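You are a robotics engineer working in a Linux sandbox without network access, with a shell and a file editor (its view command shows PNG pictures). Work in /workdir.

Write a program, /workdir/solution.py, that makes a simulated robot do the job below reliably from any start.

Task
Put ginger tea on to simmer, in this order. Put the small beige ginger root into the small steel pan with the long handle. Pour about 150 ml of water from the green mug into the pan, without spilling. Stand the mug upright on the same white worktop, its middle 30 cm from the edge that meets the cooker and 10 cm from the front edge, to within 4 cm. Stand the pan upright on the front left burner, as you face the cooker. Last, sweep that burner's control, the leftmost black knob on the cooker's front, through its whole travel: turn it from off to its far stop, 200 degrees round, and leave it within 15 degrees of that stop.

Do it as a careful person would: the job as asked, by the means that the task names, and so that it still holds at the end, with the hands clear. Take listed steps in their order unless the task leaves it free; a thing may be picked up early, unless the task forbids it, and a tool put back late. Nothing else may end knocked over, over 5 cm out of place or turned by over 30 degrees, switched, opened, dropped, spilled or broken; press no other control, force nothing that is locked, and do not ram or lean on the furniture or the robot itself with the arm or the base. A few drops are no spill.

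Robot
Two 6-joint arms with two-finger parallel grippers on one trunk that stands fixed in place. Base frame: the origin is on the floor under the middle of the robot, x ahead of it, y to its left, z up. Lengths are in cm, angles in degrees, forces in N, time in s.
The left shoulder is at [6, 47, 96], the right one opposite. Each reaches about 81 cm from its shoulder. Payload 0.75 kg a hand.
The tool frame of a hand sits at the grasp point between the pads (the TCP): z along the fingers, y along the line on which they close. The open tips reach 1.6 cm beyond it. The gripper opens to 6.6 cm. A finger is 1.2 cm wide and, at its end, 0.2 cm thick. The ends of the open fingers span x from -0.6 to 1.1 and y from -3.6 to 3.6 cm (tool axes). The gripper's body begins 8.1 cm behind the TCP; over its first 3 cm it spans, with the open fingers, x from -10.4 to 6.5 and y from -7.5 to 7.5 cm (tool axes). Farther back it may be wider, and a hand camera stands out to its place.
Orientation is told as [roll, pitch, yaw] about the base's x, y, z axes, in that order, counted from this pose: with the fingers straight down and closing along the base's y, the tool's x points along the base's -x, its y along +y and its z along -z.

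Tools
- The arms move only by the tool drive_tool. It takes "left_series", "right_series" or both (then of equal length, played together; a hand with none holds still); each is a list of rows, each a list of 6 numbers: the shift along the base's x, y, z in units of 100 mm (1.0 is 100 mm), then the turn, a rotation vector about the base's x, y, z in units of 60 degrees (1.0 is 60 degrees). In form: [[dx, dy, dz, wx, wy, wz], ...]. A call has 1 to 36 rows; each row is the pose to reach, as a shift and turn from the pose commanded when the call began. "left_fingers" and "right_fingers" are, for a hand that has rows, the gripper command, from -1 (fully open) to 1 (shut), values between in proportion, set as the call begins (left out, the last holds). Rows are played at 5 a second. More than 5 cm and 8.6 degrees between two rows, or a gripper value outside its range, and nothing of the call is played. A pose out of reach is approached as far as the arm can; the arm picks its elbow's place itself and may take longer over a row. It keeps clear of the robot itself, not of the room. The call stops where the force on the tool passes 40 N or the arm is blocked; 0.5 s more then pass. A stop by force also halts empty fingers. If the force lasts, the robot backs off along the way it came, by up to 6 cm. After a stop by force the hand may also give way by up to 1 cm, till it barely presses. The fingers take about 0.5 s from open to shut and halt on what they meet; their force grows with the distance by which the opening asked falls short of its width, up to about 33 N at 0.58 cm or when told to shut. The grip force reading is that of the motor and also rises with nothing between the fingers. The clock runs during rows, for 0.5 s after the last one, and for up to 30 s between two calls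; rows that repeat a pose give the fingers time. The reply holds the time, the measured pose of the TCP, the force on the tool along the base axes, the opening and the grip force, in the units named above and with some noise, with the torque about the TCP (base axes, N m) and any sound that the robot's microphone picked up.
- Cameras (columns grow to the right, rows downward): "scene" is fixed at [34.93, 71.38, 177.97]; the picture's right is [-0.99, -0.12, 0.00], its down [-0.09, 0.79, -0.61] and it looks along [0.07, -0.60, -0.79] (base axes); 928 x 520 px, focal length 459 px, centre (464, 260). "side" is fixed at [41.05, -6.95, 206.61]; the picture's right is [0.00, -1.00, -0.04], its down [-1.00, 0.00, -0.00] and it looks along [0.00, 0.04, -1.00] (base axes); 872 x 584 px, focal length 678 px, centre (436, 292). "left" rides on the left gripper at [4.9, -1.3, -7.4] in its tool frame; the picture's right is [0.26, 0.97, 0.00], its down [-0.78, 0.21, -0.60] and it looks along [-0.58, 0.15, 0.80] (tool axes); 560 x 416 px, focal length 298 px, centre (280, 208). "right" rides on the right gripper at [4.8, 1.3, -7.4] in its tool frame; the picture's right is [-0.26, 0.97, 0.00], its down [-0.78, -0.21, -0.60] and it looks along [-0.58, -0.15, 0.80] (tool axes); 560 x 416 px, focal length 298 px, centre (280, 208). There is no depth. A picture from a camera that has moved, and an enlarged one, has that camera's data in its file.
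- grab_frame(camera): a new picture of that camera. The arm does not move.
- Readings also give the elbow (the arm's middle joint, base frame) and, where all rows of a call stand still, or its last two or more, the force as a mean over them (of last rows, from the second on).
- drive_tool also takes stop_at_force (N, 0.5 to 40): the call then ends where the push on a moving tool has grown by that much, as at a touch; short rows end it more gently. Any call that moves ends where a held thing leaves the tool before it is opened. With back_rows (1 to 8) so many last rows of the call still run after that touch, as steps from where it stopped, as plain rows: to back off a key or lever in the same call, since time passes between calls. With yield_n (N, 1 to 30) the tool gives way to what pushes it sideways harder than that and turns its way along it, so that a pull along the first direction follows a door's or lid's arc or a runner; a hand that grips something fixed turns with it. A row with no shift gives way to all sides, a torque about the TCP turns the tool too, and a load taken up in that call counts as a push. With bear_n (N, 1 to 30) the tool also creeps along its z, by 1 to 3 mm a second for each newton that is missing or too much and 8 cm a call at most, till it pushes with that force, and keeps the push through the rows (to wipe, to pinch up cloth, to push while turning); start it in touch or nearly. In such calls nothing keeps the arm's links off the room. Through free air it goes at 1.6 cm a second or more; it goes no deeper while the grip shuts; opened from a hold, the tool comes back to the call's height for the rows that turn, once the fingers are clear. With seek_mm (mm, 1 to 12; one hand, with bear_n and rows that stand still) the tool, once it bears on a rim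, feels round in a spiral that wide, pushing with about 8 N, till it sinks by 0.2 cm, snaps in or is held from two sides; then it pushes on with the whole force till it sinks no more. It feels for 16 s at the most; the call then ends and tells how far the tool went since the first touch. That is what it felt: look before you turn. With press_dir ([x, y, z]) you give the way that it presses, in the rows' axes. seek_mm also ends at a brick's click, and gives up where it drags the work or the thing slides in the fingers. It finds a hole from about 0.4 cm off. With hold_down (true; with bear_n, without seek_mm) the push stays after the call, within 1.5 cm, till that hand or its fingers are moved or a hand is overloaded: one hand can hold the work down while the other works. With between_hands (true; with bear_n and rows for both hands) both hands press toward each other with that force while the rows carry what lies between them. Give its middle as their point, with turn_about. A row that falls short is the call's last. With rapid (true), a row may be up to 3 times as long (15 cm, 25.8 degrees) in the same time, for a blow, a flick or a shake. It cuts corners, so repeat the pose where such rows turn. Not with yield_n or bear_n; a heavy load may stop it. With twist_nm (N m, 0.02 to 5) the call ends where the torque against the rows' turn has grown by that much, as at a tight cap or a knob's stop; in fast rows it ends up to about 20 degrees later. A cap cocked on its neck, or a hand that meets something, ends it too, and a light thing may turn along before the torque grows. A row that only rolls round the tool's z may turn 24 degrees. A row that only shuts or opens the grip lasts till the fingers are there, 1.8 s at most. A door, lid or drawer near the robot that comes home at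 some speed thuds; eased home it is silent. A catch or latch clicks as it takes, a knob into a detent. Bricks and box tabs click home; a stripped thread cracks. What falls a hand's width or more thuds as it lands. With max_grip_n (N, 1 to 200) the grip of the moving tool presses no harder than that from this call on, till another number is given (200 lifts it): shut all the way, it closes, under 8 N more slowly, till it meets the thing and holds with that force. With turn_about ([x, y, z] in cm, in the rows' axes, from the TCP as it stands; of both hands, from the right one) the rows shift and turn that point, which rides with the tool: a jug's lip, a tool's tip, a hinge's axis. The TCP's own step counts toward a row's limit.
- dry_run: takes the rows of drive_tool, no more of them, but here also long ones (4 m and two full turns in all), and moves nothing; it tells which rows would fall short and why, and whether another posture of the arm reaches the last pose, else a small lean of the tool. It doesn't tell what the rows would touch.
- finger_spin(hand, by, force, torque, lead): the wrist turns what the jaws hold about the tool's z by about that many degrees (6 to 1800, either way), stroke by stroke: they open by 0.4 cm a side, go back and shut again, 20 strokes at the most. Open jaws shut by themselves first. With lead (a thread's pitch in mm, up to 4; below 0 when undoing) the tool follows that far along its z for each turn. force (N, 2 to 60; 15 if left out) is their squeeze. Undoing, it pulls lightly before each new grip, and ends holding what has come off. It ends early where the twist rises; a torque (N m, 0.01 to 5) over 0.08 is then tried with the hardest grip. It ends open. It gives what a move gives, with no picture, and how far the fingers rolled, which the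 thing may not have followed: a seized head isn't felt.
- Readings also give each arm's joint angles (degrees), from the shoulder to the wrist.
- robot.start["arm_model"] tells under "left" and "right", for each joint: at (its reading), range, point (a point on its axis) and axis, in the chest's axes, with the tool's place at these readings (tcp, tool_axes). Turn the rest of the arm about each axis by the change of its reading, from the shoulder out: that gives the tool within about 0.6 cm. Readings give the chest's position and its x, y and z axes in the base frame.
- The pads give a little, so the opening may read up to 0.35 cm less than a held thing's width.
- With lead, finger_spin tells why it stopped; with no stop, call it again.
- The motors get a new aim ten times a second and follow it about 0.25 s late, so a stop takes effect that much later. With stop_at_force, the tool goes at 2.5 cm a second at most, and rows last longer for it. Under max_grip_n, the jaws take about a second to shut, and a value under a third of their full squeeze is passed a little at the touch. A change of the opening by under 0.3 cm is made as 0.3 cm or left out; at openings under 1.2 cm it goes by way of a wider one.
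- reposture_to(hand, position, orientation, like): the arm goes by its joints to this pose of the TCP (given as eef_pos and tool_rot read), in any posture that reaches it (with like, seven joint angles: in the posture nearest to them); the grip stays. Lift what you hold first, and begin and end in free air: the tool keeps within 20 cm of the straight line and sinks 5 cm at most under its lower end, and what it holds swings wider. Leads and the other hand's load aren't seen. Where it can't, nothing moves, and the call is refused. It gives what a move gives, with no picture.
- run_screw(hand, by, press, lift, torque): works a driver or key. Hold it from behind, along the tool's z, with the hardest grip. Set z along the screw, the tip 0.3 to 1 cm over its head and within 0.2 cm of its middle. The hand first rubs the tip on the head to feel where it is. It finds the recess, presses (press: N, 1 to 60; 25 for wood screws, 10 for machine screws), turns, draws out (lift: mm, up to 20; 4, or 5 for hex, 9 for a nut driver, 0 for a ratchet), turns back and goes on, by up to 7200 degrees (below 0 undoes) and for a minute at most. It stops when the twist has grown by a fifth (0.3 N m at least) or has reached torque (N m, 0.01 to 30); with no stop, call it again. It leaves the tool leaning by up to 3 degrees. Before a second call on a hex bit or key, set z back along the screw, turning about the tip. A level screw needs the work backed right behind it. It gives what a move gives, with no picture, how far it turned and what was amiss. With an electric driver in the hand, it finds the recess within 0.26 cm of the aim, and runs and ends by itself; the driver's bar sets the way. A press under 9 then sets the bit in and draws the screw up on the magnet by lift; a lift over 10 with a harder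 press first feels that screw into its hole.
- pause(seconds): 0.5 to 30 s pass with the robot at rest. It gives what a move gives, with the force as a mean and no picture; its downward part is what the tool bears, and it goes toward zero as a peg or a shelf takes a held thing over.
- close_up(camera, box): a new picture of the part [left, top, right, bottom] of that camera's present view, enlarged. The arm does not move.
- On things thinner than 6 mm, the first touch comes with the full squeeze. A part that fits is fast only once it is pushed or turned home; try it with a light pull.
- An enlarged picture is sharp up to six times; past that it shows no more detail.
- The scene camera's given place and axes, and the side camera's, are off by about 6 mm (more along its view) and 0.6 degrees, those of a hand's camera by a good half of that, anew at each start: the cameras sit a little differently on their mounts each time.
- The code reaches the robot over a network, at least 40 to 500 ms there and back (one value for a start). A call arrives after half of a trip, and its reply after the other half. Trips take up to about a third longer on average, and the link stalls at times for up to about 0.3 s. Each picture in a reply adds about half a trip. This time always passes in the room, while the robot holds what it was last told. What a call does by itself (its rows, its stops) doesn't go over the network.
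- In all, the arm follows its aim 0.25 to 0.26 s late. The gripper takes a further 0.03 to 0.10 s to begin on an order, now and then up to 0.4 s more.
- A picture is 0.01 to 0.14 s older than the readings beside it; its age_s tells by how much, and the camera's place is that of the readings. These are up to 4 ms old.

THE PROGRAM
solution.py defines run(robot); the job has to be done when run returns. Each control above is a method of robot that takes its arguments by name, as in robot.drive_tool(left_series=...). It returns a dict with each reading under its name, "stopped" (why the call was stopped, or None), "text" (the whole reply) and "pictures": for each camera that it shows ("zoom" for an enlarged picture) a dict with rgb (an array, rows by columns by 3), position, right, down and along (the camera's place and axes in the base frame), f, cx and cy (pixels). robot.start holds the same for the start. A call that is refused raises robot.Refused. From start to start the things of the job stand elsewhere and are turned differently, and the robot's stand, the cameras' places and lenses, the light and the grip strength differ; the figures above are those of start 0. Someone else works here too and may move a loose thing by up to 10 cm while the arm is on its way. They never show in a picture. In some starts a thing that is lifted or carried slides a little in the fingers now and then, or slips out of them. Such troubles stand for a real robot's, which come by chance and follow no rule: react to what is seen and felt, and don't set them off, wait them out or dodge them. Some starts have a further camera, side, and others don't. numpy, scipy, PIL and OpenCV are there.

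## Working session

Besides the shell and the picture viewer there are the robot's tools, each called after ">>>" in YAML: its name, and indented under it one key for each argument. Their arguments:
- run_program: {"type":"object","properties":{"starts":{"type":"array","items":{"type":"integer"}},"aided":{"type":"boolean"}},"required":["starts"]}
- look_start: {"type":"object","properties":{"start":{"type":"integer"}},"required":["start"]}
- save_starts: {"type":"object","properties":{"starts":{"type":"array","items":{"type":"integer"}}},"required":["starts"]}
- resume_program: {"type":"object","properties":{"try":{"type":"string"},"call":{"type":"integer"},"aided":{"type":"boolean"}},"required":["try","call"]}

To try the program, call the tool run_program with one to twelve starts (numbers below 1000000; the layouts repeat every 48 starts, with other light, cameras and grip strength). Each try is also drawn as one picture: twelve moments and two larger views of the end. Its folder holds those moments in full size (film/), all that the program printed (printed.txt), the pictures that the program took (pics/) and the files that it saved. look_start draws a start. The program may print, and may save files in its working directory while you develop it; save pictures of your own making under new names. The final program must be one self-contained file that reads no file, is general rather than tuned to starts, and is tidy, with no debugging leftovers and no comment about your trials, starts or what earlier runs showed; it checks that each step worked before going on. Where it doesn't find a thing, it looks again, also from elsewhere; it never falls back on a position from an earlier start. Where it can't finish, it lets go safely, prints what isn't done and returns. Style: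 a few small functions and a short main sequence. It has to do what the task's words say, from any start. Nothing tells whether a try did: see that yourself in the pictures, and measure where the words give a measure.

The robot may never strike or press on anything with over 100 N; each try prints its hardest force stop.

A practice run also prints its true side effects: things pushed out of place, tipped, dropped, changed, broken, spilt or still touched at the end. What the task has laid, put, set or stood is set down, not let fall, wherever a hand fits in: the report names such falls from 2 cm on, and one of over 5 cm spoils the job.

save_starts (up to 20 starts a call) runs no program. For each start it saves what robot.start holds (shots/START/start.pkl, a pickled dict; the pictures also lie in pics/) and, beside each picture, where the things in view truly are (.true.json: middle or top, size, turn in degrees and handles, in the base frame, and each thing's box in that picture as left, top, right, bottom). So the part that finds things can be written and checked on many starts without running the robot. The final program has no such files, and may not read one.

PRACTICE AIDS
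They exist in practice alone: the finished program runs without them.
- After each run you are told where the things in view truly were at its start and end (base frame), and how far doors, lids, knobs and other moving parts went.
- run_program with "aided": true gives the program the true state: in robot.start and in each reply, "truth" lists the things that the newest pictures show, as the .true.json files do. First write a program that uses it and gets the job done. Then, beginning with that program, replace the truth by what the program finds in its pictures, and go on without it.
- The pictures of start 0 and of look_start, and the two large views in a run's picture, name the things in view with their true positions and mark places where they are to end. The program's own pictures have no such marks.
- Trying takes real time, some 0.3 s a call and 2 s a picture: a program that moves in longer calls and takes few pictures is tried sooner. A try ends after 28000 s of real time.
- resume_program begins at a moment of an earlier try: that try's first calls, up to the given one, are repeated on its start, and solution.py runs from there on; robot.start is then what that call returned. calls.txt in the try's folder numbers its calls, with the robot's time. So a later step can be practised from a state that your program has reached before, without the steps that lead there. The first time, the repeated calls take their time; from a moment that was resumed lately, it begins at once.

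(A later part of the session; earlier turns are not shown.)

```bash
cd /workdir; wc -l src/*.py dev/src/*.py 2>/dev/null
```

```text
   89 src/a_geom.py
  252 src/b_view.py
  144 src/c_models.py
  278 src/d_arm.py
   34 src/e_find.py
  101 src/f_kitchen.py
   93 src/g_ginger.py
  203 src/h_mug.py
  123 src/i_pan.py
   63 src/k_knob.py
   41 src/z_main.py
 1421 total
```

```bash
cd /workdir; cat dev/mk.sh; ls dev | head -100; ls dev/src 2>/dev/null
```

```text
#!/bin/bash
# mk.sh exp.py : src/[a-y]_*.py + dev/x.py + exp ; mk.sh dev : all + aids ; no argument: the final program
cd /workdir
if [ $# -eq 0 ]; then cat src/[a-z]_*.py | grep -v '#dbg$' > solution.py
elif [ "$1" = dev ]; then cat src/[a-z]_*.py dev/x.py > solution.py
else cat src/[a-y]_*.py dev/x.py "$@" > solution.py; fi
python3 -m py_compile solution.py && echo built
a.png
b.png
common.py
e1.py
e10.py
e11.py
e12.py
e13.py
e14.py
e15.py
e16.py
e17.py
e18.py
e19.py
e2.py
e20.py
e21.py
e22.py
e23.py
e24.py
e25.py
e26.py
e27.py
e28.py
e29.py
e3.py
e30.py
e31.py
e32.py
e33.py
e34.py
e35.py
e4.py
e5.py
e6.py
e7.py
e8.py
e9.py
ed.py
final_v1.py
h_mug_pinch.py
ids.py
j.py
level.py
lib0.py
lint.py
list.py
list2.py
m.py
mk.sh
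moved.py
o1.txt
o2.txt
pv.py
scores.py
src_v1
sub.py
t1.py
t10.py
t11.py
t2.py
t20.py
t21.py
t22.py
t23.py
t24.py
t25.py
t26.py
t27.py
t28.py
t29.py
t3.py
t30.py
t31.py
t32.py
t33.py
t34.py
t35.py
t36.py
t37.py
t38.py
t39.py
t4.py
t40.py
t41.py
t42.py
t5.py
t6.py
t7.py
t8.py
t9.py
v.py
v32.py
v34.py
x.py
```

```bash
cd /workdir; cat src/d_arm.py src/h_mug.py src/z_main.py
```

```text
# ---------------------------------------------------------------- the arms

class Setback(Exception):
    """A step has gone wrong and has to be begun again."""


def postures(side, place, axes):
    """Both sets of joint angles (wrist bent either way) that reach a pose; none if it is too far."""
    mirror = -1 if side == "left" else 1
    span = span_of(side, place, axes)
    reach = norm(span)
    if not 9 < reach < UPPER_ARM + FOREARM - 0.3:
        return []
    lift, fold = (np.degrees(np.arccos((a * a + reach * reach - b * b) / (2 * a * reach)))
                  for a, b in ((UPPER_ARM, FOREARM), (FOREARM, UPPER_ARM)))
    waist, lean = bearing(span), angle_between(Z, span)
    at_wrist = (turn(Z * waist) @ turn(Y * (lean + fold))).T @ axes
    bend = angle_between(Z, at_wrist[:, 2])
    first = bearing(at_wrist[:, 2])
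    last = bearing((turn(Z * first) @ turn(Y * bend)).T @ at_wrist[:, 0])
    return [np.array([mirror * waist, lean - lift - ELBOW_OFFSET, 0, lift + fold + ELBOW_OFFSET,
                      mirror * wrap(first + flip), sign * bend, mirror * wrap(last + flip)])
            for flip, sign in ((0, 1), (180, -1))]


def leeway(joints):
    """Degrees that the joint nearest to its stop has left."""
    return np.delete(np.minimum(joints - JOINT_RANGE[:, 0], JOINT_RANGE[:, 1] - joints), 2).min()


def wrist_ease(joints):
    return np.minimum(joints - JOINT_RANGE[:, 0], JOINT_RANGE[:, 1] - joints)[4:].min()


def span_of(side, place, axes):
    """From the shoulder to the wrist."""
    return place - HAND_LENGTH * axes[:, 2] - SHOULDERS[side]


def in_reach(side, place, axes):
    return (norm(span_of(side, place, axes)) < FULL_STRETCH - 0.2
            and any(leeway(joints) > 5 for joints in postures(side, place, axes)))


def drawn_in(side, place, axes):
    """The place itself or, if it is too far, the nearest one on its level that the arm stretches to."""
    span = span_of(side, place, axes)
    excess = norm(span[:2]) - np.sqrt(max(FULL_STRETCH ** 2 - span[2] ** 2, 0))
    return place - max(excess, 0) * heading(bearing(span))


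def first_in_reach(side, poses):
    for pose in poses:
        if in_reach(side, *pose):
            return pose
    raise Setback(f"the {side} arm can't reach")


def between(start, end, step, swing):
    """Poses from one to another, the last included, at most `step` and `swing` apart."""
    rotation = turn_of(end[1] @ start[1].T)
    count = int(np.ceil(max(norm(end[0] - start[0]) / step, norm(rotation) / swing, 1)))
    return [(start[0] + share * (end[0] - start[0]), turn(share * rotation) @ start[1])
            for share in np.arange(1, count + 1) / count]


class Hand:
    """An arm with its gripper and camera. `skew` is what the tool is truly turned beyond its reading."""

    def __init__(self, robot, side, readings):
        self.robot, self.side, self.readings = robot, side, readings
        self.skew = np.eye(3)
        self.load = self.hold = self.taken_at = None

    def call(self, control, **arguments):
        reply = getattr(self.robot, control)(**arguments)
        self.readings.update(reply)
        return reply

    def reading(self, name):
        return np.array(self.readings[f"{self.side}_{name}"], float)

    @property
    def place(self):
        return self.reading("eef_pos")

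    @property
    def read_axes(self):
        return Rotation.from_euler("xyz", self.reading("tool_rot"), degrees=True).as_matrix() @ FINGERS_DOWN

    @property
    def axes(self):
        return self.read_axes @ self.skew

    @property
    def opening(self):
        return float(self.reading("grip_width"))

    @property
    def span(self):
        return span_of(self.side, self.place, self.axes)

    def note_hold(self, pose):
        """Remembers how the thing at this pose sits in the hand."""
        self.hold = self.axes.T @ (pose[:3] - self.place), self.axes.T @ axes_of(pose)

    def held_pose(self, slip=np.eye(3)):
        return pose_of(self.place + self.axes @ slip @ self.hold[0], self.axes @ slip @ self.hold[1])

    @property
    def held_tilt(self):
        return norm(self.held_pose()[4:])

    def bringing(self, place, axes):
        """The tool's pose that has the held thing at this place, with these axes."""
        tool = axes @ self.hold[1].T
        return place - tool @ self.hold[0], tool

    def about_wrist(self, axes, waist=0):
        """The tool's pose with these axes that leaves shoulder and elbow as they are, the waist turned by so much."""
        return SHOULDERS[self.side] + turn(waist * Z) @ self.span + HAND_LENGTH * axes[:, 2], axes

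    def play(self, poses, **options):
        """Plays poses as rows, from where the tool is. Tells whether they all ran."""
        place, axes = self.place, self.axes
        for first in range(0, len(poses), 36):
            part = poses[first:first + 36]
            rows = [np.r_[(p - place) / 10, turn_of(a @ axes.T) / 60].tolist() for p, a in part]
            if self.call("drive_tool", **{f"{self.side}_series": rows}, **options)["stopped"]:
                print('STOP', self.readings['stopped'][:75])  #dbg
                self.check_load()
                return False
            if norm(turn_of(part[-1][1] @ self.axes.T)) > 6: print('SHORT', self.reading('joint angles').round())  #dbg
            place, axes = part[-1]
        self.check_load()
        return True

    def move(self, place, axes=None, speed=12.0, within=4.0, **options):
        """Goes straight to a pose and makes up for sag till it is `within` so many cm of it."""
        axes = self.axes if axes is None else axes
        goal = drawn_in(self.side, place, axes), axes
        stops = 0
        for _ in range(5):
            poses = between((self.place, self.axes), goal, speed / 5, min(0.6 * speed, 8))
            stopped = not self.play(poses + poses[-1:], **options)
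            miss = max(norm(goal[0] - self.place), norm(turn_of(goal[1] @ self.axes.T)) / 4)
            if miss < within or stopped and "stop_at_force" in options:
                return
            stops += stopped
            if stops > (3 if self.load else 1):
                raise Setback(f"the {self.side} arm is blocked")
            if stopped and self.load and norm(self.span) > 42 and self.place[2] > self.taken_at[0][2] + 2:
                self.fold()

    def creep(self, place, axes):
        """Goes straight in short steps, so that the joints' friction can't take the tool far off the line."""
        for pose in between((self.place, axes), (place, axes), 1.1, 8):
            self.move(*pose, speed=4, within=0.6)

    def fold(self):
        """Draws a loaded arm in, first raising the shoulder and then bending the elbow.

        Were both done at once with the arm stretched, the joints' friction would read as a collision.
        """
        span, axes = self.span, self.axes
        high, eased = (self.place - span + turn(angle * unit(np.cross(span, Z))) @ span * 1.005 for angle in (15, 10))
        corners = [(place, axes) for place in (self.place, high, eased, np.r_[eased[:2], self.place[2] + 1])]
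        self.play([pose for start, end in zip(corners, corners[1:]) for pose in between(start, end, 1.4, 8)])
        print('folded', norm(span).round(1), norm(self.span).round(1), self.place, self.reading('wrist_force'))  #dbg

    def swing_to(self, place, axes):
        """Goes through free air by the joints, into the posture that is farthest from their stops."""
        place = drawn_in(self.side, place, axes @ self.skew.T)
        like = max(postures(self.side, place, axes @ self.skew.T), key=wrist_ease)
        orientation = Rotation.from_matrix(axes @ self.skew.T @ FINGERS_DOWN).as_euler("xyz", degrees=True)
        return not self.call("reposture_to", hand=self.side, position=place.tolist(), orientation=orientation.tolist(),
                             like=like.tolist())["stopped"]

    def travel(self, place, axes):
        """Rises clear of the things on the worktop, crosses over, and comes down to a pose."""
        if self.place[2] < CLEAR_Z - 1:
            self.move(np.r_[self.place[:2], CLEAR_Z])
        self.swing_to(np.r_[place[:2], max(place[2], CLEAR_Z)], axes)
        self.move(place, axes, within=0.6)

    def park(self):
        place = SHOULDERS[self.side] + [22, 0, 20]
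        if norm(self.place - place) > 4:
            self.travel(place, FINGERS_DOWN)

    def hover(self, target, distance, dip, aside=0.12):
        """Has the camera look at a place past the fingers, as steeply as the arm can, up to `dip`."""
        course = bearing(target - SHOULDERS[self.side])
        ahead = distance * np.array([-0.11, aside if self.side == "left" else -aside, 1])
        self.travel(*first_in_reach(self.side, [(target - aim(course, d) @ ahead, aim(course, d))
                                                for d in range(dip, 25, -3)]))

    def overlook(self, target, distance):
        """Has the camera, rolled above the fingers, look down between them at a place beyond the arm's reach."""
        course = bearing(target - SHOULDERS[self.side])

        def pose(dip):
            sight = aim(course, dip)[:, 2]
            axes = turn(130 * sight) @ aim(course, dip + 22)
            return target - distance * sight - axes @ CAMERA_PLACE, axes
        self.travel(*first_in_reach(self.side, map(pose, range(48, 10, -3))))

    def touch(self, direction, force, rows):
        """Goes on until the tool bears lightly on something."""
        self.play([(self.place, self.axes)] * rows, bear_n=force, press_dir=direction.tolist())

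    def fingers(self, opening, rows=3, **options):
        command = float(np.clip(1 - opening / 3.3, -1, 1))
        self.play([(self.place, self.axes)] * rows, **{f"{self.side}_fingers": command}, **options)
        return self.opening

    def check_load(self):
        if self.load and self.opening < self.load.least_width:
            name, self.load = self.load.name, None
            raise Setback(f"the {name} isn't between the fingers")

    def grasp(self, thing, pose, force):
        """Shuts the fingers on the thing that stands at this pose."""
        self.fingers(0, rows=8, max_grip_n=force)
        self.note_hold(pose)
        self.load, self.taken_at = thing, (self.place, self.axes)
        self.check_load()

    def set_down(self, place, axes):
        """Carries the load over a pose of the tool and lowers it till it stands."""
        self.move(np.r_[place[:2], max(self.place[2], place[2] + 6)], axes, speed=8, within=1.5)
        self.move(place + 6 * Z, axes, speed=6, within=0.5)
        self.move(place + 1.5 * Z, axes, speed=2.5, within=0.6, stop_at_force=35)
        print('over', self.place - place, self.reading('wrist_force'))  #dbg
        self.move(place - 0.3 * Z, axes, speed=2, stop_at_force=35)
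        print('further', self.place - place, self.reading('wrist_force'))  #dbg

    def withdraw(self):
        """Puts a load back where it was taken, draws the open fingers back, and parks."""
        if self.load:
            place, axes = self.taken_at
            self.move(np.r_[self.place[:2], max(self.place[2] + 3, place[2] + 7)], axes, speed=6)
            self.set_down(place, axes)
        if self.place[2] < CLEAR_Z:
            self.let_go(-8 * self.axes[:, 2])
        elif self.opening < 6:
            self.fingers(6.6)
        self.park()

    def let_go(self, away):
        """Opens as far as the load needs, draws back, and opens fully."""
        load, self.load = self.load, None
        self.fingers(max(load.free_width if load else 2.3, self.opening + 0.5), rows=4)
        self.move(self.place + away, speed=6)
        self.fingers(6.6)

    def close_up(self, view, place, radius):
        """An enlarged picture of what lies round a place in the view just taken."""
        zoomed = View(self.call("close_up", camera=self.side, box=view.box(place, radius))["pictures"]["zoom"])
        zoomed.hide_fingers(self.place, self.read_axes, self.opening)
        zoomed.rotate(self.axes @ self.read_axes.T, self.place)
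        return zoomed

    def look(self, level=True):
        """A picture of the hand's camera, set square by the room's edges."""
        view = View(self.call("grab_frame", camera=self.side)["pictures"][self.side])
        view.hide_fingers(self.place, self.read_axes, self.opening)
        if level:
            self.skew = self.read_axes.T @ squaring_turn(view, 3.0) @ self.read_axes
        view.rotate(self.axes @ self.read_axes.T, self.place)
        return view

    def hide_load(self, view):
        if self.load:
            view.hide(placed(1.08 * self.load.cloud, self.held_pose()))
        return view


# ---------------------------------------------------------------- the water

def water_depth(view, mug):
    """How far below the rim the bluish waterline shows on the mug's far wall, and how plainly."""
    red, _, blue = np.moveaxis(np.log(view.rgb + 5), -1, 0)
    depths = np.arange(0.8, MUG_DEPTH + 0.5, 0.025)
    rim = mug[:3] + MUG_HEIGHT * Z + MUG_BORE * heading(bearing(mug[:3] - view.eye) + np.linspace(-85, 85, 41))

    def strongest_step(lean):
        tint = sample(2 * blue - 3 * red, view.project(rim + depths[:, None, None] * (lean - Z))).mean(1)
        step = ndimage.gaussian_filter1d(tint, 3, order=1, mode="nearest") * 7.5
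        return depths[step.argmax()], step.max() * np.exp(-0.5 * (norm(lean) / 0.12) ** 2)
    return max(map(strongest_step, grid((0.085, 0.085, 0), 0.01)), key=lambda found: found[1])


def tilt_holding(volume):
    """The tilt at which the mug just holds so many ml."""
    return np.interp(volume, (0, 154, 207, 260, 342), (80, 54, 45, 31, 0))


def measure_water(kitchen):
    """How many ml the mug holds, by three looks; None if no waterline shows. Notes the mug's best pose."""
    hand, volumes, fits = kitchen.left, [], []
    for distance in (21, 17, 14):
        mug, view = kitchen.look_down(hand, MUG, 2.5 * X + 7 * Z, distance, 86)
        zoomed = hand.close_up(view, mug[:3] + 7 * Z, 5)
        mug, score = fit([view, zoomed], mug_model, mug, [1, 1, 1, 5, 0, 0], 0.3)
        fits.append((mug, score))
        depth, plain = water_depth(zoomed, mug)
        print('water', mug[:4], round(score, 2), 'depth', round(depth, 2), round(plain, 2), 'ml', round((MUG_DEPTH - depth) * np.pi * MUG_BORE ** 2))  #dbg
        if score > 0.27 and plain > np.interp(depth, (5, 7.5), (0.25, 0.1)):
            volumes.append((MUG_DEPTH - depth) * np.pi * MUG_BORE ** 2)
    kitchen.poses["mug"] = max(fits, key=lambda found: found[1])[0]
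    return np.median(volumes) if volumes else None


def mug_grip(mug, back):
    """One finger goes through the ear, rolled to its slant, so that the mug stays hooked if the grip slackens."""
    axes = axes_of(mug) @ turn(17 * Y) @ aim(108, 26)
    return placed(np.array([7.05, 0, 4.95]), mug) + (3.1 - back) * axes[:, 2], axes


def hooked(axes):
    """How the mug sits in the hand when it has these axes there: the ear's bend is between the fingers."""
    return -axes @ [7.0, 0, 5.5] - Z, axes


def take_mug(kitchen):
    """Scoops the mug up: with the fingers pointing up a little, its weight keeps the ear on them.

    Gives how far the arm's readings in this posture are off those with which it looks from above.
    """
    hand, mug = kitchen.left, kitchen.poses["mug"]
    hand.travel(*mug_grip(mug, 10.7))
    for back, reach in ((6.7, 2.4), (3.5, 1)):
        view = hand.look()
        spots = [mug, *candidates(view, mug_model, mug, grid([reach] * 3, 0.3), [0], 0.3, 3)]
        mug, score = best_fit(view, mug_model, spots, [2, 2, 2, 0.5, 0.5, 0.5], 0.6)
        print('near', mug, round(score, 2), turn_of(hand.skew))  #dbg
        if score < 0.3:
            raise Setback("the mug isn't before the fingers")
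        hand.move(*mug_grip(mug, back), speed=5, within=0.25, left_fingers=0.12)
    shift, kitchen.poses["mug"] = mug[:3] - kitchen.poses["mug"][:3], mug
    hand.move(*mug_grip(mug, 0), speed=3, left_fingers=0.35)
    hand.grasp(MUG, mug, 200)
    hand.hold = hooked(HOOKED_AXES)
    hand.move(hand.place + 11 * Z, tipped_up(hand.axes, CARRYING_TIP), speed=6, within=1.5)
    return shift


def pouring_pose(hand, pan, tilt, rise=0.0):
    """The mug's lowest edge is over the pan as well as its lip, for water runs down to it.

    The wrist rolls to the left; a mug that has slid in the fingers leans some other way, which is left to it.
    """
    course = bearing(pan - SHOULDERS[hand.side])
    rolled = turn(-heading(course) * tilt) @ turn(Z * (course + 246)) @ HOOKED_AXES.T @ hand.hold[1]
    toward = heading(bearing(rolled[:, 2]))
    lean = turn(np.cross(Z, toward) * tilt)
    aside = MUG_HEIGHT / 2 * np.sin(np.radians(max(tilt, 30))) + 0.6
    edge = pan - aside * toward - 0.3 * rise * heading(course) + (PAN_HEIGHT + 0.6 + rise) * Z
    return hand.bringing(edge - MUG_RADIUS * lean @ toward, turn(swing_between(rolled[:, 2], lean @ Z)) @ rolled)


def check_pan(kitchen, view):
    stands = kitchen.poses["pan"]
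    handle, score = fit([view.without_cooker(kitchen.corner)], pan_handle, stands, [2, 2, 0, 0, 0, 0])
    print('handle', round(norm(handle[:2] - stands[:2]), 1), round(score, 2), end=' ')  #dbg
    if score < 0.2 or norm(handle[:2] - stands[:2]) > 2:
        raise Setback("the pan has been moved")


def watch_mug(kitchen, pan):
    """The right hand's camera tells how the mug leans in the left hand. Gives the pan's place for that arm."""
    hand, stands = kitchen.left, kitchen.poses["pan"]
    shift = np.r_[stands[:3] - pan, 0, 0, 0]
    view = kitchen.right.look(level=False)
    check_pan(kitchen, view)
    view = kitchen.right.close_up(view, placed(5 * Z, hand.held_pose() + shift), 11)
    slid = [hand.held_pose(turn([0, pitch, roll])) + shift for pitch in range(-10, 40, 10) for roll in (-10, 0, 10)]
    spots = [spot for pose in slid for spot in candidates(view, mug_body, pose, grid((4, 4, 3), 0.57), [0], 0.5, 3)]
    mug, _ = best_fit(view, mug_body, spots, [2, 2, 2, 0, 12, 12], 0.8)
    mug, score = fit([view], mug_body, mug, [2, 2, 2, 0, 12, 12], 0.5)
    if score < 0.3:
        raise Setback("the mug doesn't show in the hand")
    hand.hold = hooked(turn(swing_between(HOOKED_AXES[:, 2], hand.axes.T @ axes_of(mug)[:, 2])) @ HOOKED_AXES)
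    middles = placed(4.75 * Z, hand.held_pose()), placed(4.75 * Z, mug)
    new = stands + np.r_[middles[0] - middles[1], 0, 0, 0]  #dbg
    print('watch', round(score, 2), 'tilt', round(norm(mug[4:]), 1), 'slid', turn_of(hand.hold[1] @ HOOKED_AXES.T).round(), 'pan', (new[:3] - pan[:3]).round(1), true_tilt(hand, MUG), *(true_error(hand, np.r_[mug[:3], hand.held_pose()[3:]], stands) or ()))  #dbg
    return stands[:3] + middles[0] - middles[1]


def tip_mug(hand, pan, goal, step):
    """Tilts the mug over the pan, `step` degrees a row. Going back it rises, to make up for the arm's sag."""
    start = hand.held_tilt
    for _ in range(3):
        tilts = np.linspace(hand.held_tilt, goal, int(abs(goal - hand.held_tilt) / step) + 2)[1:]
        first, *rest = (pouring_pose(hand, pan + max(start - t, 0) / 6 * Z, t) for t in (*tilts, goal))
        hand.play(between((hand.place, hand.axes), first, 1, 4) + rest)
        if abs(hand.held_tilt - goal) < 4:
            return
    raise Setback("the mug can't be tilted")


def pour(kitchen, volume):
    hand, pan = kitchen.left, np.r_[kitchen.poses["pan"][:2], WORKTOP_Z]
    ready, last = tilt_holding(volume) - 9, tilt_holding(kitchen.water_to_keep) - 0.5
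    place, axes = pouring_pose(hand, pan, 20, rise=4.5)
    hand.move(np.r_[hand.place[:2], place[2] - 2], speed=6)
    hand.move(place, axes, speed=9, within=1.5)
    show(hand)  #dbg
    try:
        for rise in (2, 0.3):
            pan = watch_mug(kitchen, pan)
            hand.move(*pouring_pose(hand, pan, ready, rise), speed=6, within=0.6)
        for goal in ((ready + last) / 2, last):
            pan = watch_mug(kitchen, pan)
            tip_mug(hand, pan, goal, 1.0)
        hand.call("pause", seconds=2)
        show(hand); watch_mug(kitchen, pan); print('aimed', round(last, 1))  #dbg
    finally:
        if hand.load and hand.held_tilt > 40:
            tip_mug(hand, pan, 33, 3.8)
            show(hand, 'back')  #dbg
    watch_mug(kitchen, pan)


def leave_pan(hand):
    """Lifts the mug and swings it in by the wrist and the waist: far out, the shoulder is too weak to raise it."""
    lacking = WORKTOP_Z + PAN_HEIGHT + 4 - placed(MUG.cloud, hand.held_pose())[:, 2].min()
    axes = tipped_up(hand.axes, np.clip(3.2 * lacking, 0, 15))
    hand.move(*hand.about_wrist(axes), speed=6)
    show(hand, 'tipped'); print(round(lacking, 1), true_tilt(hand, MUG))  #dbg
    if norm(hand.span) > 52:
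        hand.play([hand.about_wrist(turn(-4 * waist * Z) @ axes, waist) for waist in range(1, 16)])
        show(hand, 'swung'); print(true_tilt(hand, MUG))  #dbg


def stand_mug(kitchen, goal):
    """The tool comes down as it took the mug, which lands on its edge and is rolled upright as the grip eases."""
    hand = kitchen.left
    stand = np.r_[goal[:2] - 0.9 * heading(EAR_COURSE)[:2], kitchen.poses["mug"][2], EAR_COURSE, 0, 0]
    place, axes = hand.taken_at
    axes = turn(Z * (EAR_COURSE - bearing(axes @ HOOKED_AXES[:, 0]))) @ axes
    place = np.r_[(placed(7 * X, stand) + axes[:, 2])[:2], place[2]]
    landing = tipped_up(axes, np.clip(angle_between(Z, axes @ hand.hold[1][:, 2]) - 22, 0, 14))
    hanging = pose_of(place + landing @ hand.hold[0], landing @ hand.hold[1])
    shift = np.r_[stand[:2] - hanging[:2], max(stand[2] - placed(MUG.cloud, hanging)[:, 2].min() - 0.6, 0)]
    leave_pan(hand)
    hand.move(np.r_[(place + shift)[:2], hand.place[2]], tipped_up(axes, CARRYING_TIP), speed=8)
    show(hand, 'carried')  #dbg
    hand.set_down(place + shift, landing)
    show(hand); print(shift, true_tilt(hand, MUG))  #dbg
    hand.move(place, axes, speed=2, left_fingers=0.45)
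    print('rolled', hand.place - place, true_tilt(hand, MUG))  #dbg
    kitchen.poses["mug"] = stand
    hand.let_go(-7 * hand.axes[:, 2])


def add_water(kitchen):
    goal = kitchen.corner + [10, 30, 0]
    for _ in range(4):
        volume = measure_water(kitchen)
        if kitchen.water_to_keep is None:
            if volume is None:
                raise Setback("no water shows in the mug")
            kitchen.water_to_keep = volume - 150
        short = volume is not None and volume > kitchen.water_to_keep + 30
        if not short and norm(placed(0.9 * X, kitchen.poses["mug"])[:2] - goal[:2]) < 2.3:
            print('poured', kitchen.water_to_keep + 150 - (volume or 0))  #dbg
            return kitchen.park()
        if short:
            kitchen.overlook_pan()
        shift = take_mug(kitchen)
        try:
            if short:
                pour(kitchen, volume)
        finally:
            if kitchen.left.load:
                stand_mug(kitchen, goal + shift)
    raise Setback("the mug isn't emptied enough or isn't in its place")


# ---------------------------------------------------------------- the job

def clear_hands(kitchen):
    for hand in (kitchen.left, kitchen.right):
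        for _ in range(3):
            try:
                hand.withdraw()
                break
            except Exception as trouble:
                print(f"Setback: {trouble}")


def attempt(kitchen, step, things):
    """Tries a step a few times. Whatever goes wrong, the hands withdraw, and these things are sought anew."""
    for number in range(6):
        try:
            if number and things:
                kitchen.locate(*things)
            step(kitchen)
            return True
        except Exception as trouble:
            print(f"Setback: {trouble}")
            if not isinstance(trouble, Setback): import traceback; builtins.print(traceback.format_exc()[-700:])  #dbg
            clear_hands(kitchen)
    return False


def run(robot):
    START.update(robot.start)  #dbg
    kitchen = Kitchen(robot)
    steps = [("finding the things", Kitchen.survey, ()),
             ("the ginger into the pan", put_ginger, (MUG, PAN)),
             ("the water into the pan and the mug to its place", add_water, (MUG, PAN)),
             ("the pan onto the burner", put_pan, ()),
             ("the knob to its far stop", turn_knob, ())]
    while steps and attempt(kitchen, *steps[0][1:]):
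        steps.pop(0)
    clear_hands(kitchen)
    print("Not done: " + "; ".join(step[0] for step in steps) if steps else "Done.")
```

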